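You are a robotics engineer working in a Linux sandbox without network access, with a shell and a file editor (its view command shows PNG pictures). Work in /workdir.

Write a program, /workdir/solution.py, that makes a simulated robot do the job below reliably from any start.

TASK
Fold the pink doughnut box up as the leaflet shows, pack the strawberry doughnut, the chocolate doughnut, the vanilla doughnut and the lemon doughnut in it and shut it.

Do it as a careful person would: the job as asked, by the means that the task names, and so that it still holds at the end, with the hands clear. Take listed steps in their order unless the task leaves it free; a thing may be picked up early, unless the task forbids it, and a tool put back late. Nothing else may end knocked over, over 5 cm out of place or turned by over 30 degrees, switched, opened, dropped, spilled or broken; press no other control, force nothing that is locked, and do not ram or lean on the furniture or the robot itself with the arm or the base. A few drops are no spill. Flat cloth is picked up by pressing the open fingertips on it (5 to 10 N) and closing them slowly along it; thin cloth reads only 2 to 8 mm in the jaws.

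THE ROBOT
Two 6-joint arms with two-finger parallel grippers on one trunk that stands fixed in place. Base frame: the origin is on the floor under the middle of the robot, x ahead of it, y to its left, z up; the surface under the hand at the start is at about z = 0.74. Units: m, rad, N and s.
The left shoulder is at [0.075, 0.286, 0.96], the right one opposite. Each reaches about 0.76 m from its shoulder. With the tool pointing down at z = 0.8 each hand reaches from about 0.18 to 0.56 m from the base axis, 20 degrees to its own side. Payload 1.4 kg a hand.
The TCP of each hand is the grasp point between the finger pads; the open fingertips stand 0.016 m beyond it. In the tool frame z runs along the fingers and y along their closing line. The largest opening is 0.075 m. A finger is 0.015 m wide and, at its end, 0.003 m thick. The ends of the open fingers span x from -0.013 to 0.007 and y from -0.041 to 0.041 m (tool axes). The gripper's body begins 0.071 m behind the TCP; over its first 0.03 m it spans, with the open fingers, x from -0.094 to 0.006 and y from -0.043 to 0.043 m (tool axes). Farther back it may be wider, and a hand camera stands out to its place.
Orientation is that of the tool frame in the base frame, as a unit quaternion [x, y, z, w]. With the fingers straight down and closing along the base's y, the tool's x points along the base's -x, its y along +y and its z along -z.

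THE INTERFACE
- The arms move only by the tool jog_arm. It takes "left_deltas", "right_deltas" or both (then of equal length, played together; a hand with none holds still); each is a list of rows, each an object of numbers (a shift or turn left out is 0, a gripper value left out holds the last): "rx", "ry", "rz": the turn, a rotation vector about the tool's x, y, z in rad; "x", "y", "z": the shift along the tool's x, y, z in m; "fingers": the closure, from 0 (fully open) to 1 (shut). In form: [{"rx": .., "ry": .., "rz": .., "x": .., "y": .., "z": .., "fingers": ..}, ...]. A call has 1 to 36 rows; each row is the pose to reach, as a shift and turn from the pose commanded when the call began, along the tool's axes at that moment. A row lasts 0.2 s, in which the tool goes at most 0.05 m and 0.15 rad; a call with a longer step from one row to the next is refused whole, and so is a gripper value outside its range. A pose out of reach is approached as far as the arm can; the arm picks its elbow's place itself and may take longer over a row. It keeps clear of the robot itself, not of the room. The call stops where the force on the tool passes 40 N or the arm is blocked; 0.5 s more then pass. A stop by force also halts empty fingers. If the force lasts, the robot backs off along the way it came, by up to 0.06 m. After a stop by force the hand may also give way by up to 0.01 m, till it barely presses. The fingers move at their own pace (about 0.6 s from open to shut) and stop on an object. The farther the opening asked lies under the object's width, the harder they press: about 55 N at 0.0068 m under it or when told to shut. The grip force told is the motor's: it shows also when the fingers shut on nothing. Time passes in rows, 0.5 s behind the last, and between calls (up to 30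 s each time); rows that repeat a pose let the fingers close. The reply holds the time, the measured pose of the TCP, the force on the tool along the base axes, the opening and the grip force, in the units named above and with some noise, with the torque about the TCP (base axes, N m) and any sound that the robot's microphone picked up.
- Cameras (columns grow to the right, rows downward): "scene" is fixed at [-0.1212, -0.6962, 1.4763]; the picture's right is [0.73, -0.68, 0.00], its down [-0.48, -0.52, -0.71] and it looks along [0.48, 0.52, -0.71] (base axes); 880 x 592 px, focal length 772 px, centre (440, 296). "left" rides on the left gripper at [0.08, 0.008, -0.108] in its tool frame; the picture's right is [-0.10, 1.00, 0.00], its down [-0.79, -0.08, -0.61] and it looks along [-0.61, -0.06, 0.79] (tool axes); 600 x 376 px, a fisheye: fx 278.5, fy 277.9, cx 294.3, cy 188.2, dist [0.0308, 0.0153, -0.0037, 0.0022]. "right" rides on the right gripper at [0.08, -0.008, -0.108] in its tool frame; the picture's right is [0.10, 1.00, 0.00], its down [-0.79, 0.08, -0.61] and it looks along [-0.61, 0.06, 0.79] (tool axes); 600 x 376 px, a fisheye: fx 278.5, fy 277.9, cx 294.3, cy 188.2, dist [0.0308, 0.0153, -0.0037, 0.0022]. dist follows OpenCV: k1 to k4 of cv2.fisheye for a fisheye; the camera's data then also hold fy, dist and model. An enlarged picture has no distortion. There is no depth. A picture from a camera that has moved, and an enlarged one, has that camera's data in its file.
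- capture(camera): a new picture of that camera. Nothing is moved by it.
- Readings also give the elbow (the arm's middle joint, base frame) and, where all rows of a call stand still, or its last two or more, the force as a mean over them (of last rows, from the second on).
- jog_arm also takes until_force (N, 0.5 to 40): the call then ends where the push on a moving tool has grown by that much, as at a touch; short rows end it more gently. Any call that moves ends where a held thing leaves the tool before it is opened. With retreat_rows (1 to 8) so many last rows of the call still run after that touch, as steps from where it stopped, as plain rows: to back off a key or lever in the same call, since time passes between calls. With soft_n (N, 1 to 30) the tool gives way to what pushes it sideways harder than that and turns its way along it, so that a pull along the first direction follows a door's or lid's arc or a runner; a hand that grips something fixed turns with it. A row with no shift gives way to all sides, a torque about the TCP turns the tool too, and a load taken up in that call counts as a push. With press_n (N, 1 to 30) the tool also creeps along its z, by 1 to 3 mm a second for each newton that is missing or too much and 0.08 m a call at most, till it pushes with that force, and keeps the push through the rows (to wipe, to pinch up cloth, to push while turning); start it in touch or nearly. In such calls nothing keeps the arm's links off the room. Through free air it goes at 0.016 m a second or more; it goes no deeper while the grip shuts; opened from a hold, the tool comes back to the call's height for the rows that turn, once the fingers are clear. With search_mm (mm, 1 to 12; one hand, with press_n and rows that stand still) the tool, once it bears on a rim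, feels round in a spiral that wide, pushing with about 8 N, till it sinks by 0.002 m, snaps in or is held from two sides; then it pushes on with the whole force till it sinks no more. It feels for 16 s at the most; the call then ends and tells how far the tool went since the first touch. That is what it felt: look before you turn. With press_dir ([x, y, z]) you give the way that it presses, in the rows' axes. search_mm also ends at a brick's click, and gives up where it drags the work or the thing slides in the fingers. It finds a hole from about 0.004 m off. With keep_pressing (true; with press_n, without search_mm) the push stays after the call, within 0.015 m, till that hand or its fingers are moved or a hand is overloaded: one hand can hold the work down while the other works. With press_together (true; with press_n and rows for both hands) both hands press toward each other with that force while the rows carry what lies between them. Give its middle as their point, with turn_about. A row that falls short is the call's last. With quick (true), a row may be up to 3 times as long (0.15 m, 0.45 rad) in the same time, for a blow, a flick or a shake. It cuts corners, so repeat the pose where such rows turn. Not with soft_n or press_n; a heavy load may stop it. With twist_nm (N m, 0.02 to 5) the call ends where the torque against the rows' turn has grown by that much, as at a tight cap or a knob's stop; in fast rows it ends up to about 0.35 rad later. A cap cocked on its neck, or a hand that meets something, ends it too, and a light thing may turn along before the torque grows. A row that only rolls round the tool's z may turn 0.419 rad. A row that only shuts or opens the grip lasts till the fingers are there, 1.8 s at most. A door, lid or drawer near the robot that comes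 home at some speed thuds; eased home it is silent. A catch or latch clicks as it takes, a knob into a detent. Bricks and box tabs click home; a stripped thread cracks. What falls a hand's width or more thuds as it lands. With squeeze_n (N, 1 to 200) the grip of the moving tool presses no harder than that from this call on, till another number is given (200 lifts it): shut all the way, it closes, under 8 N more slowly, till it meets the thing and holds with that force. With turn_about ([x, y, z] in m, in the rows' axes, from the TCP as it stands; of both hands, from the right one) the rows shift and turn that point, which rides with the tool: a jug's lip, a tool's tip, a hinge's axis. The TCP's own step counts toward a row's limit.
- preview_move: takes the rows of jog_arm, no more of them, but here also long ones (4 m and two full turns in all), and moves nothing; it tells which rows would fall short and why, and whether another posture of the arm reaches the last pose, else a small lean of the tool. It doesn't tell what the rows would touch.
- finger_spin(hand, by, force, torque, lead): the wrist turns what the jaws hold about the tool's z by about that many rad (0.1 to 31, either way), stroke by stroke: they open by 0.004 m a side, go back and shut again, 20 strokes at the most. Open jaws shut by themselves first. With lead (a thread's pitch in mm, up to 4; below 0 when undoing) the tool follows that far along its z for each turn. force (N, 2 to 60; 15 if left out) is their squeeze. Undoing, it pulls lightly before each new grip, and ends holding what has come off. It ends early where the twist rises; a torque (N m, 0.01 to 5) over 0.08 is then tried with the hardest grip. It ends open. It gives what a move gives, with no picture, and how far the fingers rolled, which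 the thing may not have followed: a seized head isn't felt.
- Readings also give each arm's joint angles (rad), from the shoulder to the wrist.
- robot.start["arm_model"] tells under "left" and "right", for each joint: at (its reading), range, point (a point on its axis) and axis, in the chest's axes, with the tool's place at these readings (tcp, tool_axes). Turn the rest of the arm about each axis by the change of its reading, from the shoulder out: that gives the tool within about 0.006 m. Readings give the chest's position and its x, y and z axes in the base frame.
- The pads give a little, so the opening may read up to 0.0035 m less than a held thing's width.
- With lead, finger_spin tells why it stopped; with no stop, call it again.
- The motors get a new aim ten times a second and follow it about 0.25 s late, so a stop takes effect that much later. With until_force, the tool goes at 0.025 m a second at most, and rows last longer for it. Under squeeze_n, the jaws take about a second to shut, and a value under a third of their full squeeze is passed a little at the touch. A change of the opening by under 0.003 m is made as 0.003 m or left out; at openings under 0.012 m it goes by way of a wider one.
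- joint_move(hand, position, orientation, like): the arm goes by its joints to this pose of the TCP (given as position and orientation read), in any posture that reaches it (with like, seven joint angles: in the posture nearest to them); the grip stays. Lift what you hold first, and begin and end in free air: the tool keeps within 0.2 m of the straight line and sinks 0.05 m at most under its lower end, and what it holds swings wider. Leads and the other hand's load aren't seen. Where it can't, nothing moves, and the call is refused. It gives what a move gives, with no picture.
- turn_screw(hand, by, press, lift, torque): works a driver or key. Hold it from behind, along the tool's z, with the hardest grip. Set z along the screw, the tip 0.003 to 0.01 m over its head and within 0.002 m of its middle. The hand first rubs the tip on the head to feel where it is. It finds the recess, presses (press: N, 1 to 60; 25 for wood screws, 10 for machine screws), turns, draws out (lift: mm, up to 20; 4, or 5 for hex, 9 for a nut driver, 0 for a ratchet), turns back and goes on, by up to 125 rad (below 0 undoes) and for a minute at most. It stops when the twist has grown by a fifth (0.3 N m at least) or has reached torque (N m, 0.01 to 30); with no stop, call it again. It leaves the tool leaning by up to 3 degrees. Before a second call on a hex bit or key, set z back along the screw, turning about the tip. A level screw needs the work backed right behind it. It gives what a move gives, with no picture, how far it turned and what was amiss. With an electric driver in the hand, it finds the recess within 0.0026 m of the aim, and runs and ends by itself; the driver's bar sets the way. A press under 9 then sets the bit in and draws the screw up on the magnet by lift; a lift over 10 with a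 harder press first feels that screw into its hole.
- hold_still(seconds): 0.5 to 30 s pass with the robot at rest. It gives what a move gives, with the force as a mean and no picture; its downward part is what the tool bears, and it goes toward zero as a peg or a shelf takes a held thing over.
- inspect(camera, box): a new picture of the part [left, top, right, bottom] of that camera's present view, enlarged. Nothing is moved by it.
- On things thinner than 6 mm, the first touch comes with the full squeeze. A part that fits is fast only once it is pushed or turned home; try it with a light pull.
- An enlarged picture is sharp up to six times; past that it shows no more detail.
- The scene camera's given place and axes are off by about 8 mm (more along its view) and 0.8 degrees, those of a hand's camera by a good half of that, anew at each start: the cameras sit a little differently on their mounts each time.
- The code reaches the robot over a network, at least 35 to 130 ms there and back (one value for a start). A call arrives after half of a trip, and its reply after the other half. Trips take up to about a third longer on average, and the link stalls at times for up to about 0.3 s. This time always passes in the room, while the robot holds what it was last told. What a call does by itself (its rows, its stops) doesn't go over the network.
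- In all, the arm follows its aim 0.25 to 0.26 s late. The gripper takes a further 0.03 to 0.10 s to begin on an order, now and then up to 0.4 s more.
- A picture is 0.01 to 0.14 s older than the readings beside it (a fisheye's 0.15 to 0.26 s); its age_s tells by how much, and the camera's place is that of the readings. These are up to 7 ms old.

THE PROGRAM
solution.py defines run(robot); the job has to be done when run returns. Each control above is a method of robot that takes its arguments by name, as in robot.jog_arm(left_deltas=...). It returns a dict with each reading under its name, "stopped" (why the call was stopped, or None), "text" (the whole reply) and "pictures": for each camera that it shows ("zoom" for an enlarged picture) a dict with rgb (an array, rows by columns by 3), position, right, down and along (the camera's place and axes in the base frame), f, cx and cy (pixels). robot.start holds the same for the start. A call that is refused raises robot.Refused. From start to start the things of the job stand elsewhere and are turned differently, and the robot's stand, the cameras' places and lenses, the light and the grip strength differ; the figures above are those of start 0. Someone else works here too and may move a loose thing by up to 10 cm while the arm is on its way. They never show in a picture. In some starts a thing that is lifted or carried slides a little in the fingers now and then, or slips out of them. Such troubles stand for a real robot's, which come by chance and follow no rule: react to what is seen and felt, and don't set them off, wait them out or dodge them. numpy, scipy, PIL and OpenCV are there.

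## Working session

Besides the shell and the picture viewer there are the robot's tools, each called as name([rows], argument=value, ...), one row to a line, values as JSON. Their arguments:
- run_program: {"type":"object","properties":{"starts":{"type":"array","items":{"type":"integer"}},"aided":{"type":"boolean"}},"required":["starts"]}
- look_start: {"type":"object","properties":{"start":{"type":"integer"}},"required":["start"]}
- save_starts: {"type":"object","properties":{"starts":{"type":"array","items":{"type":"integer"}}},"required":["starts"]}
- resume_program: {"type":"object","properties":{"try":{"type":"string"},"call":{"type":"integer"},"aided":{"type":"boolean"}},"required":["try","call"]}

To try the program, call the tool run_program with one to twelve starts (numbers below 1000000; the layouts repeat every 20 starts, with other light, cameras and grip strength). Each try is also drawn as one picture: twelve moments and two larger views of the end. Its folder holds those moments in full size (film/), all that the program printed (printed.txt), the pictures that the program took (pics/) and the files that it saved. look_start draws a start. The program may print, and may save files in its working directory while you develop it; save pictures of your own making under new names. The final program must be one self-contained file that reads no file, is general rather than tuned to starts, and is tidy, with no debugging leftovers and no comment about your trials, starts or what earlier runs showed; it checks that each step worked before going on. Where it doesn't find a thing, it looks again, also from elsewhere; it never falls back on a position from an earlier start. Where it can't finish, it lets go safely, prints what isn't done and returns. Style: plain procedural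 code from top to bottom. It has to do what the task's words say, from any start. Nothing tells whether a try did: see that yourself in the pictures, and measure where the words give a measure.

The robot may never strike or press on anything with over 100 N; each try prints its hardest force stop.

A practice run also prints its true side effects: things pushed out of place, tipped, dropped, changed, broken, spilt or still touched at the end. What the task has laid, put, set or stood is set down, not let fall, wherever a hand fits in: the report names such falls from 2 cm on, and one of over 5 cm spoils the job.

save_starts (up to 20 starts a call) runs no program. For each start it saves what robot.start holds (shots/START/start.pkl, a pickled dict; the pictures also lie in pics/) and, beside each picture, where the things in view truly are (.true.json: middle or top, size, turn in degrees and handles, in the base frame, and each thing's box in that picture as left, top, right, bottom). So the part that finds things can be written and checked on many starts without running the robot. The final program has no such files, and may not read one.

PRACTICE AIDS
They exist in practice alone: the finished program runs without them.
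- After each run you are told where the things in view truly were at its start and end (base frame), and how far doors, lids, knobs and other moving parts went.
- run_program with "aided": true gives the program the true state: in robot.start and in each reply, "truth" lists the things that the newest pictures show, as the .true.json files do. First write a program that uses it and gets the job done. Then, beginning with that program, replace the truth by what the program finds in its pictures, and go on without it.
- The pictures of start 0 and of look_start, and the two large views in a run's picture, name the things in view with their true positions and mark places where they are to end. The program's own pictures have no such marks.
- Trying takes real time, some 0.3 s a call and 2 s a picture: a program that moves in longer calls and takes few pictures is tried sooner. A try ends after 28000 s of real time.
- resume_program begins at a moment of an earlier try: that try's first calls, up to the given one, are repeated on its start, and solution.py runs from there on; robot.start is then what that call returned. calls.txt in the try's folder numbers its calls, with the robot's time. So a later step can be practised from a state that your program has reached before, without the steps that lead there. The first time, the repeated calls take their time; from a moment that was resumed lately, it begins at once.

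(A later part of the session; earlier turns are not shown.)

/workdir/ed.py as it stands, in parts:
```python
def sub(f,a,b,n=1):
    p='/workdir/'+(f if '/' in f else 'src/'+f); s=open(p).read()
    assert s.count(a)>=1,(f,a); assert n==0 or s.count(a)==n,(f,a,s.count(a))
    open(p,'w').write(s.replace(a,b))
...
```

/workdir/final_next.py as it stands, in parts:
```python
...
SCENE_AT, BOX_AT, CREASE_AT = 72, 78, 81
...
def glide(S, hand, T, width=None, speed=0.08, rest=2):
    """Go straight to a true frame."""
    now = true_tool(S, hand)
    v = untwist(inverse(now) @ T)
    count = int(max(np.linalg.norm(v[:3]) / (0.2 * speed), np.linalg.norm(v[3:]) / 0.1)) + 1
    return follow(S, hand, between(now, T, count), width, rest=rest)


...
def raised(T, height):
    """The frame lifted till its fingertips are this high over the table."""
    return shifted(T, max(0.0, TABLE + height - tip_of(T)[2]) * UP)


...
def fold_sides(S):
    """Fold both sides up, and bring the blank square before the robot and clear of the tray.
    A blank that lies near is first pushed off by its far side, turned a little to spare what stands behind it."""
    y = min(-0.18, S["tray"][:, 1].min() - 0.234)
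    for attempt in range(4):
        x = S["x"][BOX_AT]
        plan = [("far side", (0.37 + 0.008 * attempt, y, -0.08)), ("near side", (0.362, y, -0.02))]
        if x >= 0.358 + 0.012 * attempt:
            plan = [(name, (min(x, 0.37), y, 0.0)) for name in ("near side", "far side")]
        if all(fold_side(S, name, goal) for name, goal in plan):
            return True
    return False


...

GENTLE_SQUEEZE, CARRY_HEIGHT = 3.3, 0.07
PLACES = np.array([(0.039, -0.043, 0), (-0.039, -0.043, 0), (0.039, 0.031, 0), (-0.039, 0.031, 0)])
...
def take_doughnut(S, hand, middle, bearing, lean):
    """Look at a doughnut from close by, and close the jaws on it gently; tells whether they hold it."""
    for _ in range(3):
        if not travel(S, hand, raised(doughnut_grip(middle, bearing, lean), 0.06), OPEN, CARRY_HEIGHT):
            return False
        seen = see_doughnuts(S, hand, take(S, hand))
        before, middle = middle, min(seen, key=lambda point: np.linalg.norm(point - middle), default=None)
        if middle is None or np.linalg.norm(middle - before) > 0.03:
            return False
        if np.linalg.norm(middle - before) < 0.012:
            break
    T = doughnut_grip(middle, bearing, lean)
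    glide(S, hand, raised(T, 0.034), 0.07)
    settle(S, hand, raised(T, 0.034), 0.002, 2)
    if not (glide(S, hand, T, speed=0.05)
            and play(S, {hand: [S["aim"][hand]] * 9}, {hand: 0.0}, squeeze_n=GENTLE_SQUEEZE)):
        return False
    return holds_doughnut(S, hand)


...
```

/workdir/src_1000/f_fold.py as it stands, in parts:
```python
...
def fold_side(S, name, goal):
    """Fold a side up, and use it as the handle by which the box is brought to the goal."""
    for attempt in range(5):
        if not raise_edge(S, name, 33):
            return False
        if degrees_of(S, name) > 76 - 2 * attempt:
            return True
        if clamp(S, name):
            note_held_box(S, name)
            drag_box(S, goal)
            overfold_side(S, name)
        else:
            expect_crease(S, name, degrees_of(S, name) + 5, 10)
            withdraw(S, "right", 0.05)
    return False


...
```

```bash
cd /workdir && cat > solution.py <<'EOF'
import numpy as np
def choc(robot):
    return [t for t in robot.capture(camera='left').get('truth', []) if t['name'].startswith('choc')]
def run(robot):
    print(choc(robot))
    def step(*ws):
        r = robot.jog_arm(left_deltas=[dict(fingers=1 - w / 75) for w in ws])
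        return '%.1f/%.1f%s' % (1000 * r['left_grip_width'], r['left_gripper_force'], '*' if r['stopped'] else '')
    for k in range(45):
        print(k, *[step(w) for w in (56, 50.6, 47.5, 44.4)][1:], end=' | ' if k % 3 < 2 else '\n')
    step(62)
    print(choc(robot))
EOF
```

```text
(no output)
```

resume_program(try="093_start145", call=411, aided=true)

```text
start 145: the program ran to its end; ended at 1006 s after 183 calls; force stops 0; side effects: mini chocolate broken; picture: runs/098_start145/film.png
truly, at the start (base frame, m): pink doughnut box middle [0.382, -0.197, 0.741], turned 158.0 degrees; strawberry doughnut middle [0.313, 0.171, 0.755], turned -163.0 degrees; pink doughnut box inside top [0.382, -0.199, 0.743], turned 158.0 degrees; chocolate doughnut middle [0.339, 0.089, 0.755], turned -93.0 degrees; vanilla doughnut middle [0.395, 0.196, 0.754], turned -22.0 degrees; lemon doughnut middle [0.42, 0.115, 0.755], turned 47.0 degrees; doughnut tray middle [0.367, 0.143, 0.745], turned -73.0 degrees; pink doughnut box right front ear middle [0.322, -0.04, 0.741], turned to -0.0 degrees (shut 90.0, open 0.0); pink doughnut box right side middle [0.275, -0.153, 0.741], turned to 0.0 degrees (shut 90.0, open 0.0); pink doughnut box front wall middle [0.428, -0.085, 0.741], turned to -0.0 degrees (shut 90.0, open 0.0); pink doughnut box wall top middle [0.438, -0.06, 0.741], turned to 0.0 degrees (shut 90.0, open 0.0); pink doughnut box inner wall middle [0.449, -0.035, 0.741], turned to 0.0 degrees (shut 90.0, open 0.0); pink doughnut box right back ear middle [0.23, -0.264, 0.741], turned to 0.0 degrees (shut 90.0, open 0.0); pink doughnut box back wall middle [0.336, -0.309, 0.741], turned to 0.0 degrees (shut 90.0, open 0.0);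 pink doughnut box left front ear middle [0.536, -0.127, 0.741], turned to -0.0 degrees (shut 90.0, open 0.0); pink doughnut box left side middle [0.489, -0.241, 0.741], turned to 0.0 degrees (shut 90.0, open 0.0)
truly, at the end (base frame, m): pink doughnut box middle [0.352, -0.107, 0.741], turned 179.0 degrees; strawberry doughnut middle [0.313, 0.17, 0.755], turned -163.0 degrees; chocolate doughnut middle [0.339, 0.087, 0.755], turned -90.0 degrees; lemon doughnut middle [0.311, -0.148, 0.754], turned -76.0 degrees; doughnut tray middle [0.367, 0.143, 0.745], turned -73.0 degrees; pink doughnut box front wall middle [0.354, -0.01, 0.766], turned to 89.6 degrees (shut 90.0, open 0.0); pink doughnut box wall top middle [0.354, -0.014, 0.79], turned to 75.3 degrees (shut 90.0, open 0.0); pink doughnut box inner wall middle [0.354, -0.017, 0.768], turned to 103.6 degrees (shut 90.0, open 0.0); pink doughnut box right front ear middle [0.291, -0.012, 0.766], turned to 89.6 degrees (shut 90.0, open 0.0); pink doughnut box lid flap middle [0.348, -0.255, 0.963], turned to 78.7 degrees (shut 90.0, open 0.0); pink doughnut box right side middle [0.26, -0.105, 0.766], turned to 88.7 degrees (shut 90.0, open 0.0); pink doughnut box left side middle [0.444, -0.109, 0.766], turned to 88.7 degrees (shut 90.0, open 0.0); pink doughnut box lid middle [0.348, -0.255, 0.865], turned to 33.9 degrees (shut 90.0, open 0.0); pink doughnut box right lid wing middle [0.262, -0.235, 0.872], turned to 91.5 degrees (shut 90.0, open 0.0); pink doughnut box left lid wing middle [0.436, -0.24, 0.872], turned to 90.1 degrees (shut 90.0, open 0.0); pink doughnut box right back ear middle [0.285, -0.199, 0.766], turned to 89.9 degrees (shut 90.0, open 0.0)
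truly, parts that move: pink doughnut box right front ear turns from 90 (shut) to 0 (open) degrees: -0 at the start, -0 to 89.6 on the way, 89.6 at the end; pink doughnut box right side turns from 90 (shut) to 0 (open) degrees: 0 at the start, 0 to 88.7 on the way, 88.7 at the end; pink doughnut box front wall turns from 90 (shut) to 0 (open) degrees: -0 at the start, -0 to 89.6 on the way, 89.6 at the end; pink doughnut box wall top turns from 90 (shut) to 0 (open) degrees: 0 at the start, 0 to 75.3 on the way, 75.3 at the end; pink doughnut box inner wall turns from 90 (shut) to 0 (open) degrees: 0 at the start, 0 to 103.6 on the way, 103.6 at the end; pink doughnut box right back ear turns from 90 (shut) to 0 (open) degrees: 0 at the start, 0 to 89.9 on the way, 89.9 at the end; pink doughnut box back wall turns from 90 (shut) to 0 (open) degrees: 0 at the start, 0 to 0 on the way, 0 at the end; pink doughnut box left front ear turns from 90 (shut) to 0 (open) degrees: -0 at the start, -0 to -0 on the way, -0 at the end
[{'name': 'chocolate doughnut', 'centre': [0.339, 0.089, 0.755], 'size': [0.054, 0.05, 0.022], 'yaw': -93.0, 'tilt': 2, 'foot_top_z': [0.743, 0.766]}]
0 48.4/1.4 46.0/2.0 44.0/30.0* | 1 51.0/0.1 47.3/0.9 43.3/1.8* | 2 50.4/0.0 47.3/0.2 43.6/0.6*
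3 50.6/0.0 47.5/0.1 42.9/1.9* | 4 50.8/0.1 48.0/0.1 44.0/0.6* | 5 51.0/0.1 47.1/0.6 43.3/1.3*
6 50.4/0.1 47.3/0.4 43.6/1.1* | 7 50.6/0.0 47.5/0.0 43.3/1.2* | 8 50.4/0.0 47.3/0.4 43.6/0.6*
9 50.6/0.1 47.5/0.1 43.8/0.7* | 10 50.8/0.1 47.7/0.1 44.0/0.9* | 11 51.0/0.1 47.3/0.4 43.3/1.0*
12 50.4/0.1 47.3/0.1 43.6/0.8* | 13 50.6/0.0 47.5/0.2 41.8/2.4* | 14 50.6/0.0 47.5/0.1 43.8/1.0*
15 50.8/0.3 47.7/0.0 43.3/1.0* | 16 50.4/0.1 47.3/0.7 43.6/1.0* | 17 50.6/0.1 47.5/0.0 44.0/0.6*
18 51.0/0.1 47.3/0.7 43.3/1.6* | 19 50.4/0.1 47.3/0.0 43.6/1.4* | 20 50.6/0.1 47.5/0.0 43.8/1.1*
21 50.8/0.0 47.7/0.0 44.0/1.5* | 22 51.0/0.1 48.0/0.1 44.0/1.0* | 23 51.0/0.1 47.3/0.3 43.3/1.2*
24 50.4/0.1 47.3/0.0 43.6/1.1* | 25 50.6/0.0 47.5/0.0 41.6/2.5* | 26 50.6/0.0 47.5/0.1 44.0/1.0*
27 51.0/0.0 47.1/0.8 43.3/1.6* | 28 50.4/0.1 47.3/0.9 43.6/1.3* | 29 50.6/0.1 47.5/0.0 44.0/1.0*
30 50.8/0.0 48.0/0.0 43.8/0.9* | 31 50.8/0.1 47.7/0.0 44.0/0.7* | 32 50.8/0.0 48.0/0.0 44.0/1.1*
33 50.8/0.1 48.0/0.0 44.0/1.0* | 34 50.8/0.1 48.0/0.1 44.0/0.7* | 35 51.0/0.1 47.3/0.7 43.3/1.2*
36 50.4/0.0 47.3/0.2 43.6/0.8* | 37 50.6/0.1 47.5/0.0 44.0/1.1* | 38 51.0/0.0 48.0/0.1 44.0/0.3*
39 51.0/0.2 47.3/0.1 43.3/0.9* | 40 50.4/0.1 47.3/0.0 43.8/0.8* | 41 50.6/0.1 47.7/0.0 44.0/0.3*
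42 50.8/0.1 48.0/0.1 44.0/1.1* | 43 50.8/0.1 48.0/0.1 44.0/0.4* | 44 51.0/0.0 47.3/1.2 43.3/1.0*
[{'name': 'chocolate doughnut', 'centre': [0.339, 0.087, 0.755], 'size': [0.054, 0.05, 0.022], 'yaw': -90.0, 'tilt': 2, 'foot_top_z': [0.743, 0.766]}]
```

```bash
cd /workdir && cp final_091.py solution.py && cat runs/098_start145/printed.txt
```

```text
[{'name': 'chocolate doughnut', 'centre': [0.339, 0.089, 0.755], 'size': [0.054, 0.05, 0.022], 'yaw': -93.0, 'tilt': 2, 'foot_top_z': [0.743, 0.766]}]
0 48.4/1.4 46.0/2.0 44.0/30.0* | 1 51.0/0.1 47.3/0.9 43.3/1.8* | 2 50.4/0.0 47.3/0.2 43.6/0.6*
3 50.6/0.0 47.5/0.1 42.9/1.9* | 4 50.8/0.1 48.0/0.1 44.0/0.6* | 5 51.0/0.1 47.1/0.6 43.3/1.3*
6 50.4/0.1 47.3/0.4 43.6/1.1* | 7 50.6/0.0 47.5/0.0 43.3/1.2* | 8 50.4/0.0 47.3/0.4 43.6/0.6*
9 50.6/0.1 47.5/0.1 43.8/0.7* | 10 50.8/0.1 47.7/0.1 44.0/0.9* | 11 51.0/0.1 47.3/0.4 43.3/1.0*
12 50.4/0.1 47.3/0.1 43.6/0.8* | 13 50.6/0.0 47.5/0.2 41.8/2.4* | 14 50.6/0.0 47.5/0.1 43.8/1.0*
15 50.8/0.3 47.7/0.0 43.3/1.0* | 16 50.4/0.1 47.3/0.7 43.6/1.0* | 17 50.6/0.1 47.5/0.0 44.0/0.6*
18 51.0/0.1 47.3/0.7 43.3/1.6* | 19 50.4/0.1 47.3/0.0 43.6/1.4* | 20 50.6/0.1 47.5/0.0 43.8/1.1*
21 50.8/0.0 47.7/0.0 44.0/1.5* | 22 51.0/0.1 48.0/0.1 44.0/1.0* | 23 51.0/0.1 47.3/0.3 43.3/1.2*
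24 50.4/0.1 47.3/0.0 43.6/1.1* | 25 50.6/0.0 47.5/0.0 41.6/2.5* | 26 50.6/0.0 47.5/0.1 44.0/1.0*
27 51.0/0.0 47.1/0.8 43.3/1.6* | 28 50.4/0.1 47.3/0.9 43.6/1.3* | 29 50.6/0.1 47.5/0.0 44.0/1.0*
30 50.8/0.0 48.0/0.0 43.8/0.9* | 31 50.8/0.1 47.7/0.0 44.0/0.7* | 32 50.8/0.0 48.0/0.0 44.0/1.1*
33 50.8/0.1 48.0/0.0 44.0/1.0* | 34 50.8/0.1 48.0/0.1 44.0/0.7* | 35 51.0/0.1 47.3/0.7 43.3/1.2*
36 50.4/0.0 47.3/0.2 43.6/0.8* | 37 50.6/0.1 47.5/0.0 44.0/1.1* | 38 51.0/0.0 48.0/0.1 44.0/0.3*
39 51.0/0.2 47.3/0.1 43.3/0.9* | 40 50.4/0.1 47.3/0.0 43.8/0.8* | 41 50.6/0.1 47.7/0.0 44.0/0.3*
42 50.8/0.1 48.0/0.1 44.0/1.1* | 43 50.8/0.1 48.0/0.1 44.0/0.4* | 44 51.0/0.0 47.3/1.2 43.3/1.0*
[{'name': 'chocolate doughnut', 'centre': [0.339, 0.087, 0.755], 'size': [0.054, 0.05, 0.022], 'yaw': -90.0, 'tilt': 2, 'foot_top_z': [0.743, 0.766]}]
```

```bash
cd /workdir && cat > solution.py <<'EOF'
import numpy as np
def run(robot):
    for n in (1.0, 1.6, 2.3, 3.3):
        print('\nsqueeze', n)
        for k in range(36):
            t = robot.jog_arm(left_deltas=[dict(fingers=1 - 62 / 75)] * 2, squeeze_n=200)['time']
            r = robot.jog_arm(left_deltas=[dict(fingers=1.0)] * 3, squeeze_n=n)
            print('%.1f/%.1f/%.1f%s' % (1000 * r['left_grip_width'], r['left_gripper_force'], r['time'] - t, '*' if r['stopped'] else ''), end=' ')
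    robot.jog_arm(left_deltas=[dict(fingers=1 - 62 / 75)] * 2, squeeze_n=200)
EOF
```

```text
(no output)
```

resume_program(try="093_start145", call=411, aided=true)

```text
start 145: the program ran to its end; ended at 1588 s after 289 calls; force stops 0; side effects: doughnut tray was pushed out of place; doughnut tray is still touched; picture: runs/099_start145/film.png
truly, at the start (base frame, m): pink doughnut box middle [0.382, -0.197, 0.741], turned 158.0 degrees; strawberry doughnut middle [0.313, 0.171, 0.755], turned -163.0 degrees; pink doughnut box inside top [0.382, -0.199, 0.743], turned 158.0 degrees; chocolate doughnut middle [0.339, 0.089, 0.755], turned -93.0 degrees; vanilla doughnut middle [0.395, 0.196, 0.754], turned -22.0 degrees; lemon doughnut middle [0.42, 0.115, 0.755], turned 47.0 degrees; doughnut tray middle [0.367, 0.143, 0.745], turned -73.0 degrees; pink doughnut box right front ear middle [0.322, -0.04, 0.741], turned to -0.0 degrees (shut 90.0, open 0.0); pink doughnut box right side middle [0.275, -0.153, 0.741], turned to 0.0 degrees (shut 90.0, open 0.0); pink doughnut box front wall middle [0.428, -0.085, 0.741], turned to -0.0 degrees (shut 90.0, open 0.0); pink doughnut box wall top middle [0.438, -0.06, 0.741], turned to 0.0 degrees (shut 90.0, open 0.0); pink doughnut box inner wall middle [0.449, -0.035, 0.741], turned to 0.0 degrees (shut 90.0, open 0.0); pink doughnut box right back ear middle [0.23, -0.264, 0.741], turned to 0.0 degrees (shut 90.0, open 0.0); pink doughnut box back wall middle [0.336, -0.309, 0.741], turned to 0.0 degrees (shut 90.0, open 0.0); pink doughnut box left front ear middle [0.536, -0.127, 0.741], turned to -0.0 degrees (shut 90.0, open 0.0); pink doughnut box left side middle [0.489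, -0.241, 0.741], turned to 0.0 degrees (shut 90.0, open 0.0)
truly, at the end (base frame, m): pink doughnut box middle [0.333, -0.183, 0.741], turned -163.0 degrees; strawberry doughnut middle [0.25, -0.024, 0.755], turned -161.0 degrees; pink doughnut box inside top [0.333, -0.185, 0.743], turned -163.0 degrees; chocolate doughnut middle [0.286, -0.057, 0.755], turned -140.0 degrees; vanilla doughnut middle [0.383, -0.21, 0.753], turned -39.0 degrees; lemon doughnut middle [0.307, -0.227, 0.754], turned -62.0 degrees; doughnut tray middle [0.303, 0.015, 0.745], turned -73.0 degrees; pink doughnut box lid flap middle [0.378, -0.334, 0.96], turned to 78.7 degrees (shut 90.0, open 0.0); pink doughnut box front wall middle [0.305, -0.09, 0.766], turned to 89.6 degrees (shut 90.0, open 0.0); pink doughnut box wall top middle [0.306, -0.093, 0.79], turned to 75.3 degrees (shut 90.0, open 0.0); pink doughnut box inner wall middle [0.307, -0.097, 0.768], turned to 103.6 degrees (shut 90.0, open 0.0); pink doughnut box right lid wing middle [0.289, -0.338, 0.871], turned to 91.4 degrees (shut 90.0, open 0.0); pink doughnut box lid middle [0.377, -0.33, 0.863], turned to 33.9 degrees (shut 90.0, open 0.0); pink doughnut box right front ear middle [0.246, -0.112, 0.766], turned to 89.6 degrees (shut 90.0, open 0.0); pink doughnut box left lid wing middle [0.455, -0.289, 0.871], turned to 90.1 degrees (shut 90.0, open 0.0); pink doughnut box left side middle [0.421, -0.157, 0.766], turned to 88.7 degrees (shut 90.0, open 0.0)
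truly, parts that move: pink doughnut box right front ear turns from 90 (shut) to 0 (open) degrees: -0 at the start, -0 to 89.6 on the way, 89.6 at the end; pink doughnut box right side turns from 90 (shut) to 0 (open) degrees: 0 at the start, 0 to 88.7 on the way, 88.7 at the end; pink doughnut box front wall turns from 90 (shut) to 0 (open) degrees: -0 at the start, -0 to 89.6 on the way, 89.6 at the end; pink doughnut box wall top turns from 90 (shut) to 0 (open) degrees: 0 at the start, 0 to 75.3 on the way, 75.3 at the end; pink doughnut box inner wall turns from 90 (shut) to 0 (open) degrees: 0 at the start, 0 to 103.6 on the way, 103.6 at the end; pink doughnut box right back ear turns from 90 (shut) to 0 (open) degrees: 0 at the start, 0 to 89.9 on the way, 89.7 at the end; pink doughnut box back wall turns from 90 (shut) to 0 (open) degrees: 0 at the start, 0 to 43.2 on the way, 43.1 at the end; pink doughnut box left front ear turns from 90 (shut) to 0 (open) degrees: -0 at the start, -0 to -0 on the way, -0 at the end

squeeze 1.0
49.1/0.7/2.0 49.3/0.3/2.0 44.7/2.6/2.5 48.6/1.0/2.6 48.8/0.1/2.0 44.7/5.3/2.5 46.9/15.1/2.7 46.4/14.5/2.6 45.1/1.6/2.5 45.3/6.3/2.6 44.0/2.8/2.5 44.2/2.5/2.6 44.7/2.1/2.5 48.6/0.7/2.0 45.1/1.7/2.5 45.1/2.1/2.5 45.3/2.3/2.5 45.5/2.2/2.7 46.0/2.0/2.3 44.9/2.9/2.4 49.1/0.9/2.0 49.1/1.0/2.2 45.5/2.4/2.5 46.9/1.7/2.5 44.9/2.6/2.6 45.1/1.9/2.5 45.1/2.6/2.5 49.5/1.0/2.7 45.8/1.5/2.7 49.1/0.6/2.5 45.3/2.0/2.7 45.5/1.4/2.5 43.6/5.5/2.3 50.4/0.7/1.8 45.5/1.6/2.3 45.8/1.8/2.5 
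squeeze 1.6
46.2/1.3/2.0 46.6/1.5/2.0 45.3/2.0/2.6 46.6/2.0/2.0 44.9/2.6/2.3 45.3/2.2/2.3 45.8/2.1/2.7 45.1/2.5/2.5 45.3/2.3/2.5 46.6/1.6/2.0 44.9/2.3/2.6 46.2/1.9/1.8 46.4/1.9/1.8 47.7/1.0/1.8 42.5/3.3/2.8 41.8/2.7/2.8 0.0/39.3/4.8 0.0/25.4/5.0 0.0/16.8/4.8 0.0/5.9/4.8 0.0/23.3/5.0 0.0/8.4/5.0 0.0/26.0/5.0 0.0/22.5/5.0 0.0/42.1/4.8 0.0/24.4/5.0 0.0/16.6/5.0 0.0/13.5/4.8 0.0/42.6/4.8 0.0/20.5/5.0 0.0/29.6/5.2 0.0/12.0/5.0 0.0/42.2/4.8 0.0/41.9/4.8 0.0/12.9/5.0 0.0/15.7/4.8 
squeeze 2.3
0.0/6.4/4.7 0.0/8.1/5.0 0.0/19.1/5.0 0.0/7.4/5.0 0.0/15.1/5.0 0.0/9.6/4.8 0.0/18.6/4.8 0.0/31.8/5.0 0.0/19.1/5.0 0.0/28.5/5.2 0.0/18.5/5.0 0.0/3.8/4.8 0.0/11.4/5.0 0.0/6.0/5.0 0.0/21.9/4.8 0.0/32.5/4.8 0.0/25.6/5.0 0.0/18.0/4.8 0.0/28.3/5.0 0.0/12.6/4.8 0.0/42.7/4.8 0.0/11.5/5.0 0.0/35.3/4.8 0.0/35.2/4.8 0.0/30.2/5.0 0.0/17.2/4.8 0.0/31.1/5.2 0.0/18.4/4.8 0.0/42.3/4.8 0.0/11.2/4.8 0.0/5.9/5.0 0.0/33.6/4.8 0.0/31.7/5.0 0.0/16.8/4.8 0.0/20.0/4.8 0.0/16.7/4.8 
squeeze 3.3
0.0/16.1/4.8 0.0/6.8/5.0 0.0/26.3/5.0 0.0/27.8/5.0 0.0/24.2/4.8 0.0/18.6/4.8 0.0/12.7/4.8 0.0/16.3/4.8 0.0/23.3/5.1 0.0/8.9/4.8 0.0/3.3/4.8 0.0/14.9/5.0 0.0/0.3/4.8 0.0/27.4/5.0 0.0/18.7/4.8 0.0/20.2/4.8 0.0/11.1/4.8 0.0/23.4/5.0 0.0/38.0/4.8 0.0/24.2/4.8 0.0/14.4/4.8 0.0/31.1/5.0 0.0/37.0/4.8 0.0/2.6/4.8 0.0/34.4/4.8 0.0/42.6/4.8 0.0/7.1/4.8 0.0/41.4/4.8 0.0/0.1/4.8 0.0/14.9/4.9 0.0/23.4/4.9 0.0/0.0/4.9 0.0/16.8/5.0 0.0/23.1/4.8 0.0/8.0/4.8 0.0/6.6/4.8
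```

```bash
cd /workdir && cp final_091.py solution.py && cat runs/099_start145/printed.txt
```

```text
squeeze 1.0
49.1/0.7/2.0 49.3/0.3/2.0 44.7/2.6/2.5 48.6/1.0/2.6 48.8/0.1/2.0 44.7/5.3/2.5 46.9/15.1/2.7 46.4/14.5/2.6 45.1/1.6/2.5 45.3/6.3/2.6 44.0/2.8/2.5 44.2/2.5/2.6 44.7/2.1/2.5 48.6/0.7/2.0 45.1/1.7/2.5 45.1/2.1/2.5 45.3/2.3/2.5 45.5/2.2/2.7 46.0/2.0/2.3 44.9/2.9/2.4 49.1/0.9/2.0 49.1/1.0/2.2 45.5/2.4/2.5 46.9/1.7/2.5 44.9/2.6/2.6 45.1/1.9/2.5 45.1/2.6/2.5 49.5/1.0/2.7 45.8/1.5/2.7 49.1/0.6/2.5 45.3/2.0/2.7 45.5/1.4/2.5 43.6/5.5/2.3 50.4/0.7/1.8 45.5/1.6/2.3 45.8/1.8/2.5 
squeeze 1.6
46.2/1.3/2.0 46.6/1.5/2.0 45.3/2.0/2.6 46.6/2.0/2.0 44.9/2.6/2.3 45.3/2.2/2.3 45.8/2.1/2.7 45.1/2.5/2.5 45.3/2.3/2.5 46.6/1.6/2.0 44.9/2.3/2.6 46.2/1.9/1.8 46.4/1.9/1.8 47.7/1.0/1.8 42.5/3.3/2.8 41.8/2.7/2.8 0.0/39.3/4.8 0.0/25.4/5.0 0.0/16.8/4.8 0.0/5.9/4.8 0.0/23.3/5.0 0.0/8.4/5.0 0.0/26.0/5.0 0.0/22.5/5.0 0.0/42.1/4.8 0.0/24.4/5.0 0.0/16.6/5.0 0.0/13.5/4.8 0.0/42.6/4.8 0.0/20.5/5.0 0.0/29.6/5.2 0.0/12.0/5.0 0.0/42.2/4.8 0.0/41.9/4.8 0.0/12.9/5.0 0.0/15.7/4.8 
squeeze 2.3
0.0/6.4/4.7 0.0/8.1/5.0 0.0/19.1/5.0 0.0/7.4/5.0 0.0/15.1/5.0 0.0/9.6/4.8 0.0/18.6/4.8 0.0/31.8/5.0 0.0/19.1/5.0 0.0/28.5/5.2 0.0/18.5/5.0 0.0/3.8/4.8 0.0/11.4/5.0 0.0/6.0/5.0 0.0/21.9/4.8 0.0/32.5/4.8 0.0/25.6/5.0 0.0/18.0/4.8 0.0/28.3/5.0 0.0/12.6/4.8 0.0/42.7/4.8 0.0/11.5/5.0 0.0/35.3/4.8 0.0/35.2/4.8 0.0/30.2/5.0 0.0/17.2/4.8 0.0/31.1/5.2 0.0/18.4/4.8 0.0/42.3/4.8 0.0/11.2/4.8 0.0/5.9/5.0 0.0/33.6/4.8 0.0/31.7/5.0 0.0/16.8/4.8 0.0/20.0/4.8 0.0/16.7/4.8 
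squeeze 3.3
0.0/16.1/4.8 0.0/6.8/5.0 0.0/26.3/5.0 0.0/27.8/5.0 0.0/24.2/4.8 0.0/18.6/4.8 0.0/12.7/4.8 0.0/16.3/4.8 0.0/23.3/5.1 0.0/8.9/4.8 0.0/3.3/4.8 0.0/14.9/5.0 0.0/0.3/4.8 0.0/27.4/5.0 0.0/18.7/4.8 0.0/20.2/4.8 0.0/11.1/4.8 0.0/23.4/5.0 0.0/38.0/4.8 0.0/24.2/4.8 0.0/14.4/4.8 0.0/31.1/5.0 0.0/37.0/4.8 0.0/2.6/4.8 0.0/34.4/4.8 0.0/42.6/4.8 0.0/7.1/4.8 0.0/41.4/4.8 0.0/0.1/4.8 0.0/14.9/4.9 0.0/23.4/4.9 0.0/0.0/4.9 0.0/16.8/5.0 0.0/23.1/4.8 0.0/8.0/4.8 0.0/6.6/4.8 
```

```bash
cd /workdir && cat > solution.py <<'EOF'
import numpy as np
from scipy.spatial.transform import Rotation
def show(r, label):
    print(label, r['time'], r['left_grip_width'], r['left_gripper_force'], r['stopped'])
def truth(robot):
    r = robot.capture(camera='left')
    print('   ', [(t.get('centre'), t.get('tilt')) for t in r.get('truth', []) if t['name'].startswith('choc')])
def run(robot):
    robot.capture(camera='left')
    show(robot.jog_arm(left_deltas=[dict(fingers=1.0)] * 9, squeeze_n=1.7), 'shut')
    R = Rotation.from_quat(robot.start['left_orientation']).as_matrix()
    def go(v, n):
        d = R.T @ np.array(v)
        show(robot.jog_arm(left_deltas=[dict(zip('xyz', d * (k + 1) / n)) for k in range(n)]), v); truth(robot)
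    go((0, 0, 0.07), 4); go((0, 0.09, 0), 3); go((0, -0.09, 0), 3)
    show(robot.hold_still(seconds=5), 'held'); truth(robot)
    go((0, 0, -0.07), 8); go((0, 0, -0.004), 2)
    for n in (1.7, 3.3):
        print('\nsqueeze', n)
        for k in range(18):
            t = robot.jog_arm(left_deltas=[dict(fingers=1 - 66 / 75)] * 2, squeeze_n=200)['time']
            r = robot.jog_arm(left_deltas=[dict(fingers=1.0)] * 9, squeeze_n=n)
            print('%.1f/%.1f/%.1f%s' % (1000 * r['left_grip_width'], r['left_gripper_force'], r['time'] - t, '*' if r['stopped'] else ''), end=' ')
        truth(robot)
    robot.jog_arm(left_deltas=[dict(fingers=1 - 62 / 75)] * 2, squeeze_n=200)
EOF
```

```text
(no output)
```

resume_program(try="093_start145", call=411, aided=true)

```text
start 145: the program ran to its end; ended at 1010 s after 89 calls; force stops 0; side effects: none; picture: runs/100_start145/film.png
truly, at the start (base frame, m): pink doughnut box middle [0.382, -0.197, 0.741], turned 158.0 degrees; strawberry doughnut middle [0.313, 0.171, 0.755], turned -163.0 degrees; pink doughnut box inside top [0.382, -0.199, 0.743], turned 158.0 degrees; chocolate doughnut middle [0.339, 0.089, 0.755], turned -93.0 degrees; vanilla doughnut middle [0.395, 0.196, 0.754], turned -22.0 degrees; lemon doughnut middle [0.42, 0.115, 0.755], turned 47.0 degrees; doughnut tray middle [0.367, 0.143, 0.745], turned -73.0 degrees; pink doughnut box right front ear middle [0.322, -0.04, 0.741], turned to -0.0 degrees (shut 90.0, open 0.0); pink doughnut box right side middle [0.275, -0.153, 0.741], turned to 0.0 degrees (shut 90.0, open 0.0); pink doughnut box front wall middle [0.428, -0.085, 0.741], turned to -0.0 degrees (shut 90.0, open 0.0); pink doughnut box wall top middle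 [0.438, -0.06, 0.741], turned to 0.0 degrees (shut 90.0, open 0.0); pink doughnut box inner wall middle [0.449, -0.035, 0.741], turned to 0.0 degrees (shut 90.0, open 0.0); pink doughnut box right back ear middle [0.23, -0.264, 0.741], turned to 0.0 degrees (shut 90.0, open 0.0); pink doughnut box back wall middle [0.336, -0.309, 0.741], turned to 0.0 degrees (shut 90.0, open 0.0); pink doughnut box left front ear middle [0.536, -0.127, 0.741], turned to -0.0 degrees (shut 90.0, open 0.0); pink doughnut box left side middle [0.489, -0.241, 0.741], turned to 0.0 degrees (shut 90.0, open 0.0)
truly, at the end (base frame, m): pink doughnut box middle [0.352, -0.107, 0.741], turned 179.0 degrees; strawberry doughnut middle [0.306, 0.158, 0.755], turned -163.0 degrees; chocolate doughnut middle [0.343, 0.083, 0.755], turned -90.0 degrees; lemon doughnut middle [0.311, -0.148, 0.754], turned -76.0 degrees; doughnut tray middle [0.359, 0.129, 0.745], turned -72.0 degrees; pink doughnut box front wall middle [0.354, -0.01, 0.766], turned to 89.6 degrees (shut 90.0, open 0.0); pink doughnut box inner wall middle [0.354, -0.017, 0.768], turned to 103.6 degrees (shut 90.0, open 0.0); pink doughnut box wall top middle [0.354, -0.014, 0.79], turned to 75.3 degrees (shut 90.0, open 0.0); pink doughnut box right front ear middle [0.291, -0.012, 0.766], turned to 89.6 degrees (shut 90.0, open 0.0); pink doughnut box lid flap middle [0.348, -0.255, 0.963], turned to 78.7 degrees (shut 90.0, open 0.0); pink doughnut box right side middle [0.26, -0.105, 0.766], turned to 88.7 degrees (shut 90.0, open 0.0); pink doughnut box left side middle [0.444, -0.109, 0.766], turned to 88.7 degrees (shut 90.0, open 0.0); pink doughnut box lid middle [0.348, -0.255, 0.865], turned to 33.9 degrees (shut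 90.0, open 0.0); pink doughnut box right lid wing middle [0.262, -0.235, 0.872], turned to 91.5 degrees (shut 90.0, open 0.0); pink doughnut box left lid wing middle [0.436, -0.24, 0.872], turned to 90.1 degrees (shut 90.0, open 0.0); pink doughnut box right back ear middle [0.285, -0.199, 0.766], turned to 89.9 degrees (shut 90.0, open 0.0)
truly, parts that move: pink doughnut box right front ear turns from 90 (shut) to 0 (open) degrees: -0 at the start, -0 to 89.6 on the way, 89.6 at the end; pink doughnut box right side turns from 90 (shut) to 0 (open) degrees: 0 at the start, 0 to 88.7 on the way, 88.7 at the end; pink doughnut box front wall turns from 90 (shut) to 0 (open) degrees: -0 at the start, -0 to 89.6 on the way, 89.6 at the end; pink doughnut box wall top turns from 90 (shut) to 0 (open) degrees: 0 at the start, 0 to 75.3 on the way, 75.3 at the end; pink doughnut box inner wall turns from 90 (shut) to 0 (open) degrees: 0 at the start, 0 to 103.6 on the way, 103.6 at the end; pink doughnut box right back ear turns from 90 (shut) to 0 (open) degrees: 0 at the start, 0 to 89.9 on the way, 89.9 at the end; pink doughnut box back wall turns from 90 (shut) to 0 (open) degrees: 0 at the start, 0 to 45 on the way, 45 at the end; pink doughnut box left front ear turns from 90 (shut) to 0 (open) degrees: -0 at the start, -0 to -0 on the way, -0 at the end
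shut 825.5 0.0442 2.2 None
(0, 0, 0.07) 826.9 0.0442 2.4 None
    [([0.333, 0.091, 0.809], 1)]
(0, 0.09, 0) 828.2 0.0442 2.6 None
    [([0.331, 0.174, 0.816], 2)]
(0, -0.09, 0) 829.5 0.0442 2.2 None
    [([0.332, 0.087, 0.819], 2)]
held 835.2 0.0442 2.9 None
    [([0.332, 0.088, 0.819], 2)]
(0, 0, -0.07) 837.5 0.0442 2.4 None
    [([0.335, 0.086, 0.755], 2)]
(0, 0, -0.004) 838.6 0.0442 2.3 None
    [([0.336, 0.085, 0.755], 2)]

squeeze 1.7
48.6/1.0/3.4 47.3/1.3/3.4 48.6/0.9/3.4 47.3/1.8/3.4 47.7/1.2/3.4 44.9/2.9/3.4 44.9/1.9/3.4 47.3/1.5/3.2 44.0/3.5/3.6 47.5/1.1/3.2 44.0/3.3/3.4 44.0/3.5/3.2 46.4/1.7/3.4 41.1/5.2/3.4 44.0/2.8/3.4 46.4/1.4/3.4 43.8/3.2/3.4 47.3/1.3/3.4     [([0.342, 0.084, 0.755], 2)]

squeeze 3.3
43.1/3.3/3.5 43.1/2.9/3.5 43.3/3.4/3.4 44.2/2.4/3.4 44.2/3.0/3.4 43.8/3.2/3.9 42.9/3.5/3.4 44.7/2.7/3.2 42.9/3.7/3.4 40.5/5.9/3.9 44.2/2.2/3.6 40.3/5.7/4.1 44.0/2.0/3.6 44.0/2.3/3.7 44.0/3.0/3.7 44.0/2.5/3.4 43.8/2.8/3.4 43.8/2.5/3.4     [([0.343, 0.083, 0.755], 2)]
```

```bash
cd /workdir && cp final_091.py solution.py && cat runs/100_start145/printed.txt
```

```text
shut 825.5 0.0442 2.2 None
(0, 0, 0.07) 826.9 0.0442 2.4 None
    [([0.333, 0.091, 0.809], 1)]
(0, 0.09, 0) 828.2 0.0442 2.6 None
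    [([0.331, 0.174, 0.816], 2)]
(0, -0.09, 0) 829.5 0.0442 2.2 None
    [([0.332, 0.087, 0.819], 2)]
held 835.2 0.0442 2.9 None
    [([0.332, 0.088, 0.819], 2)]
(0, 0, -0.07) 837.5 0.0442 2.4 None
    [([0.335, 0.086, 0.755], 2)]
(0, 0, -0.004) 838.6 0.0442 2.3 None
    [([0.336, 0.085, 0.755], 2)]

squeeze 1.7
48.6/1.0/3.4 47.3/1.3/3.4 48.6/0.9/3.4 47.3/1.8/3.4 47.7/1.2/3.4 44.9/2.9/3.4 44.9/1.9/3.4 47.3/1.5/3.2 44.0/3.5/3.6 47.5/1.1/3.2 44.0/3.3/3.4 44.0/3.5/3.2 46.4/1.7/3.4 41.1/5.2/3.4 44.0/2.8/3.4 46.4/1.4/3.4 43.8/3.2/3.4 47.3/1.3/3.4     [([0.342, 0.084, 0.755], 2)]

squeeze 3.3
43.1/3.3/3.5 43.1/2.9/3.5 43.3/3.4/3.4 44.2/2.4/3.4 44.2/3.0/3.4 43.8/3.2/3.9 42.9/3.5/3.4 44.7/2.7/3.2 42.9/3.7/3.4 40.5/5.9/3.9 44.2/2.2/3.6 40.3/5.7/4.1 44.0/2.0/3.6 44.0/2.3/3.7 44.0/3.0/3.7 44.0/2.5/3.4 43.8/2.8/3.4 43.8/2.5/3.4     [([0.343, 0.083, 0.755], 2)]
```

```bash
cd /workdir && cat > a.py <<'EOF'
from ed import *
sub('j_pack.py', 'GENTLE_SQUEEZE, CARRY_HEIGHT = 3.3, 0.07', 'GENTLE_SQUEEZE, CARRY_HEIGHT = 1.7, 0.07')
sub('j_pack.py', '''    glide(S, hand, raised(T, 0.034), 0.07)
    settle''', '''    if not glide(S, hand, raised(T, 0.034), 0.07):
        return False
    settle''')
sub('f_fold.py', '''    for attempt in range(4):
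        x = S["x"][BOX_AT]''', '''    for attempt in range(5):
        x = S["x"][BOX_AT]''')
EOF
python3 a.py && dev/final.sh && cp solution.py final_next.py && diff final_091.py final_next.py; cat > solution.py <<'EOF'
import numpy as np
from scipy.spatial.transform import Rotation
def truth(robot):
    r = robot.capture(camera='left')
    return [(t.get('centre'), t.get('tilt')) for t in r.get('truth', []) if t['name'].startswith('choc')]
def run(robot):
    R = Rotation.from_quat(robot.start['left_orientation']).as_matrix()
    def go(v, n):
        d = R.T @ np.array(v)
        return robot.jog_arm(left_deltas=[dict(zip('xyz', d * (k + 1) / n)) for k in range(n)])
    carried = 0
    for k in range(14):
        r = robot.jog_arm(left_deltas=[dict(fingers=1.0)] * 9, squeeze_n=1.7 if k < 7 else 1.0)
        print(k, r['left_grip_width'], r['left_gripper_force'])
        if r['left_gripper_force'] < 1.5 and carried < 3:
            carried += 1
            for v, n in (((0, 0, 0.07), 4), ((0, 0.12, 0), 3), ((0, -0.12, 0), 3), ((0, 0, -0.07), 8)):
                r = go(v, n)
                print('   ', r['left_position'], r['left_grip_width'], r['left_gripper_force'], r['stopped'], truth(robot))
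        robot.jog_arm(left_deltas=[dict(fingers=1 - 66 / 75)] * 2, squeeze_n=200)
        if carried == 3:
            break
EOF
```

```text
2139 solution.py
1306c1306
<     for attempt in range(4):
---
>     for attempt in range(5):
1789c1789
< GENTLE_SQUEEZE, CARRY_HEIGHT = 3.3, 0.07
---
> GENTLE_SQUEEZE, CARRY_HEIGHT = 1.7, 0.07
1863c1863,1864
<     glide(S, hand, raised(T, 0.034), 0.07)
---
>     if not glide(S, hand, raised(T, 0.034), 0.07):
>         return False
```

resume_program(try="093_start145", call=411, aided=true)

```text
start 145: the program ran to its end; ended at 898 s after 48 calls; force stops 0; side effects: mini chocolate broken; mini chocolate is still touched; chocolate doughnut was let fall 4 cm into its place; picture: runs/101_start145/film.png
truly, at the start (base frame, m): pink doughnut box middle [0.382, -0.197, 0.741], turned 158.0 degrees; strawberry doughnut middle [0.313, 0.171, 0.755], turned -163.0 degrees; pink doughnut box inside top [0.382, -0.199, 0.743], turned 158.0 degrees; chocolate doughnut middle [0.339, 0.089, 0.755], turned -93.0 degrees; vanilla doughnut middle [0.395, 0.196, 0.754], turned -22.0 degrees; lemon doughnut middle [0.42, 0.115, 0.755], turned 47.0 degrees; doughnut tray middle [0.367, 0.143, 0.745], turned -73.0 degrees; pink doughnut box right front ear middle [0.322, -0.04, 0.741], turned to -0.0 degrees (shut 90.0, open 0.0); pink doughnut box right side middle [0.275, -0.153, 0.741], turned to 0.0 degrees (shut 90.0, open 0.0); pink doughnut box front wall middle [0.428, -0.085, 0.741], turned to -0.0 degrees (shut 90.0, open 0.0); pink doughnut box wall top middle [0.438, -0.06, 0.741], turned to 0.0 degrees (shut 90.0, open 0.0); pink doughnut box inner wall middle [0.449, -0.035, 0.741], turned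 to 0.0 degrees (shut 90.0, open 0.0); pink doughnut box right back ear middle [0.23, -0.264, 0.741], turned to 0.0 degrees (shut 90.0, open 0.0); pink doughnut box back wall middle [0.336, -0.309, 0.741], turned to 0.0 degrees (shut 90.0, open 0.0); pink doughnut box left front ear middle [0.536, -0.127, 0.741], turned to -0.0 degrees (shut 90.0, open 0.0); pink doughnut box left side middle [0.489, -0.241, 0.741], turned to 0.0 degrees (shut 90.0, open 0.0)
truly, at the end (base frame, m): pink doughnut box middle [0.352, -0.107, 0.741], turned 179.0 degrees; strawberry doughnut middle [0.34, 0.179, 0.754], turned -162.0 degrees; chocolate doughnut middle [0.367, 0.095, 0.75], turned -90.0 degrees; vanilla doughnut middle [0.389, -0.152, 0.753], turned -57.0 degrees; lemon doughnut middle [0.311, -0.148, 0.754], turned -76.0 degrees; pink doughnut box front wall middle [0.354, -0.01, 0.766], turned to 89.6 degrees (shut 90.0, open 0.0); pink doughnut box wall top middle [0.354, -0.014, 0.79], turned to 75.3 degrees (shut 90.0, open 0.0); pink doughnut box inner wall middle [0.354, -0.017, 0.768], turned to 103.6 degrees (shut 90.0, open 0.0); pink doughnut box right front ear middle [0.291, -0.012, 0.766], turned to 89.6 degrees (shut 90.0, open 0.0); doughnut tray middle [0.396, 0.153, 0.745], turned -72.0 degrees; pink doughnut box right side middle [0.26, -0.105, 0.766], turned to 88.7 degrees (shut 90.0, open 0.0); pink doughnut box lid flap middle [0.348, -0.255, 0.963], turned to 78.7 degrees (shut 90.0, open 0.0); pink doughnut box left side middle [0.444, -0.109, 0.766], turned to 88.7 degrees (shut 90.0, open 0.0); pink doughnut box lid middle [0.348, -0.255, 0.865], turned to 33.9 degrees (shut 90.0, open 0.0); pink doughnut box right lid wing middle [0.262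, -0.235, 0.872], turned to 91.5 degrees (shut 90.0, open 0.0); pink doughnut box left lid wing middle [0.436, -0.24, 0.872], turned to 90.1 degrees (shut 90.0, open 0.0)
truly, parts that move: pink doughnut box right front ear turns from 90 (shut) to 0 (open) degrees: -0 at the start, -0 to 89.6 on the way, 89.6 at the end; pink doughnut box right side turns from 90 (shut) to 0 (open) degrees: 0 at the start, 0 to 88.7 on the way, 88.7 at the end; pink doughnut box front wall turns from 90 (shut) to 0 (open) degrees: -0 at the start, -0 to 89.6 on the way, 89.6 at the end; pink doughnut box wall top turns from 90 (shut) to 0 (open) degrees: 0 at the start, 0 to 75.3 on the way, 75.3 at the end; pink doughnut box inner wall turns from 90 (shut) to 0 (open) degrees: 0 at the start, 0 to 103.6 on the way, 103.6 at the end; pink doughnut box right back ear turns from 90 (shut) to 0 (open) degrees: 0 at the start, 0 to 89.9 on the way, 89.9 at the end; pink doughnut box back wall turns from 90 (shut) to 0 (open) degrees: 0 at the start, 0 to 0 on the way, 0 at the end; pink doughnut box left front ear turns from 90 (shut) to 0 (open) degrees: -0 at the start, -0 to -0 on the way, -0 at the end
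0 0.0442 2.3
1 0.0466 0.8
    [0.3273, 0.0793, 0.8256] 0.0466 1.2 None [([0.333, 0.091, 0.809], 1)]
    [0.3291, 0.1981, 0.8332] 0.0466 1.0 None [([0.334, 0.202, 0.818], 2)]
    [0.3242, 0.0789, 0.8356] 0.0466 1.6 None [([0.331, 0.086, 0.82], 2)]
    [0.3256, 0.0769, 0.7703] 0.0466 1.4 None [([0.334, 0.085, 0.755], 2)]
2 0.046 1.7
3 0.0464 1.2
    [0.3252, 0.078, 0.8256] 0.0464 1.7 None [([0.33, 0.088, 0.809], 1)]
    [0.3302, 0.1989, 0.836] 0.0464 1.4 None [([0.335, 0.201, 0.821], 2)]
    [0.3262, 0.0783, 0.8372] 0.0464 1.5 None [([0.332, 0.085, 0.821], 2)]
    [0.3262, 0.0767, 0.7705] 0.0464 1.6 None [([0.335, 0.085, 0.756], 1)]
4 0.044 3.0
5 0.0462 1.6
6 0.0466 1.5
7 0.0451 2.5
8 0.0462 2.1
9 0.0442 2.0
10 0.0464 1.6
11 0.0486 1.2
    [0.3229, 0.0811, 0.8257] 0.0343 0.1 stopped in row 4 (left hand): the held thing left the tool; the commanded pose is now the measured one [([0.336, 0.085, 0.755], 2)]
    [0.3272, 0.2011, 0.8276] 0.0163 0.0 None [([0.336, 0.085, 0.755], 2)]
    [0.3219, 0.0807, 0.8294] 0.0 25.4 None [([0.336, 0.085, 0.755], 2)]
    [0.3233, 0.0788, 0.7784] 0.0 25.0 None [([0.337, 0.085, 0.751], 2)]
```

```bash
cd /workdir && cp final_next.py solution.py && cat runs/101_start145/printed.txt
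```

```text
0 0.0442 2.3
1 0.0466 0.8
    [0.3273, 0.0793, 0.8256] 0.0466 1.2 None [([0.333, 0.091, 0.809], 1)]
    [0.3291, 0.1981, 0.8332] 0.0466 1.0 None [([0.334, 0.202, 0.818], 2)]
    [0.3242, 0.0789, 0.8356] 0.0466 1.6 None [([0.331, 0.086, 0.82], 2)]
    [0.3256, 0.0769, 0.7703] 0.0466 1.4 None [([0.334, 0.085, 0.755], 2)]
2 0.046 1.7
3 0.0464 1.2
    [0.3252, 0.078, 0.8256] 0.0464 1.7 None [([0.33, 0.088, 0.809], 1)]
    [0.3302, 0.1989, 0.836] 0.0464 1.4 None [([0.335, 0.201, 0.821], 2)]
    [0.3262, 0.0783, 0.8372] 0.0464 1.5 None [([0.332, 0.085, 0.821], 2)]
    [0.3262, 0.0767, 0.7705] 0.0464 1.6 None [([0.335, 0.085, 0.756], 1)]
4 0.044 3.0
5 0.0462 1.6
6 0.0466 1.5
7 0.0451 2.5
8 0.0462 2.1
9 0.0442 2.0
10 0.0464 1.6
11 0.0486 1.2
    [0.3229, 0.0811, 0.8257] 0.0343 0.1 stopped in row 4 (left hand): the held thing left the tool; the commanded pose is now the measured one [([0.336, 0.085, 0.755], 2)]
    [0.3272, 0.2011, 0.8276] 0.0163 0.0 None [([0.336, 0.085, 0.755], 2)]
    [0.3219, 0.0807, 0.8294] 0.0 25.4 None [([0.336, 0.085, 0.755], 2)]
    [0.3233, 0.0788, 0.7784] 0.0 25.0 None [([0.337, 0.085, 0.751], 2)]
```

```bash
cd /workdir && cat > a.py <<'EOF'
from ed import *
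sub('j_pack.py', 'GENTLE_SQUEEZE, CARRY_HEIGHT = 1.7, 0.07', 'GENTLE_SQUEEZE, CARRY_HEIGHT = 2.2, 0.07')
EOF
python3 a.py && dev/final.sh && cp solution.py final_next.py && cp solution.py final_102.py && diff final_091.py solution.py
```

```text
2139 solution.py
1306c1306
<     for attempt in range(4):
---
>     for attempt in range(5):
1789c1789
< GENTLE_SQUEEZE, CARRY_HEIGHT = 3.3, 0.07
---
> GENTLE_SQUEEZE, CARRY_HEIGHT = 2.2, 0.07
1863c1863,1864
<     glide(S, hand, raised(T, 0.034), 0.07)
---
>     if not glide(S, hand, raised(T, 0.034), 0.07):
>         return False
```

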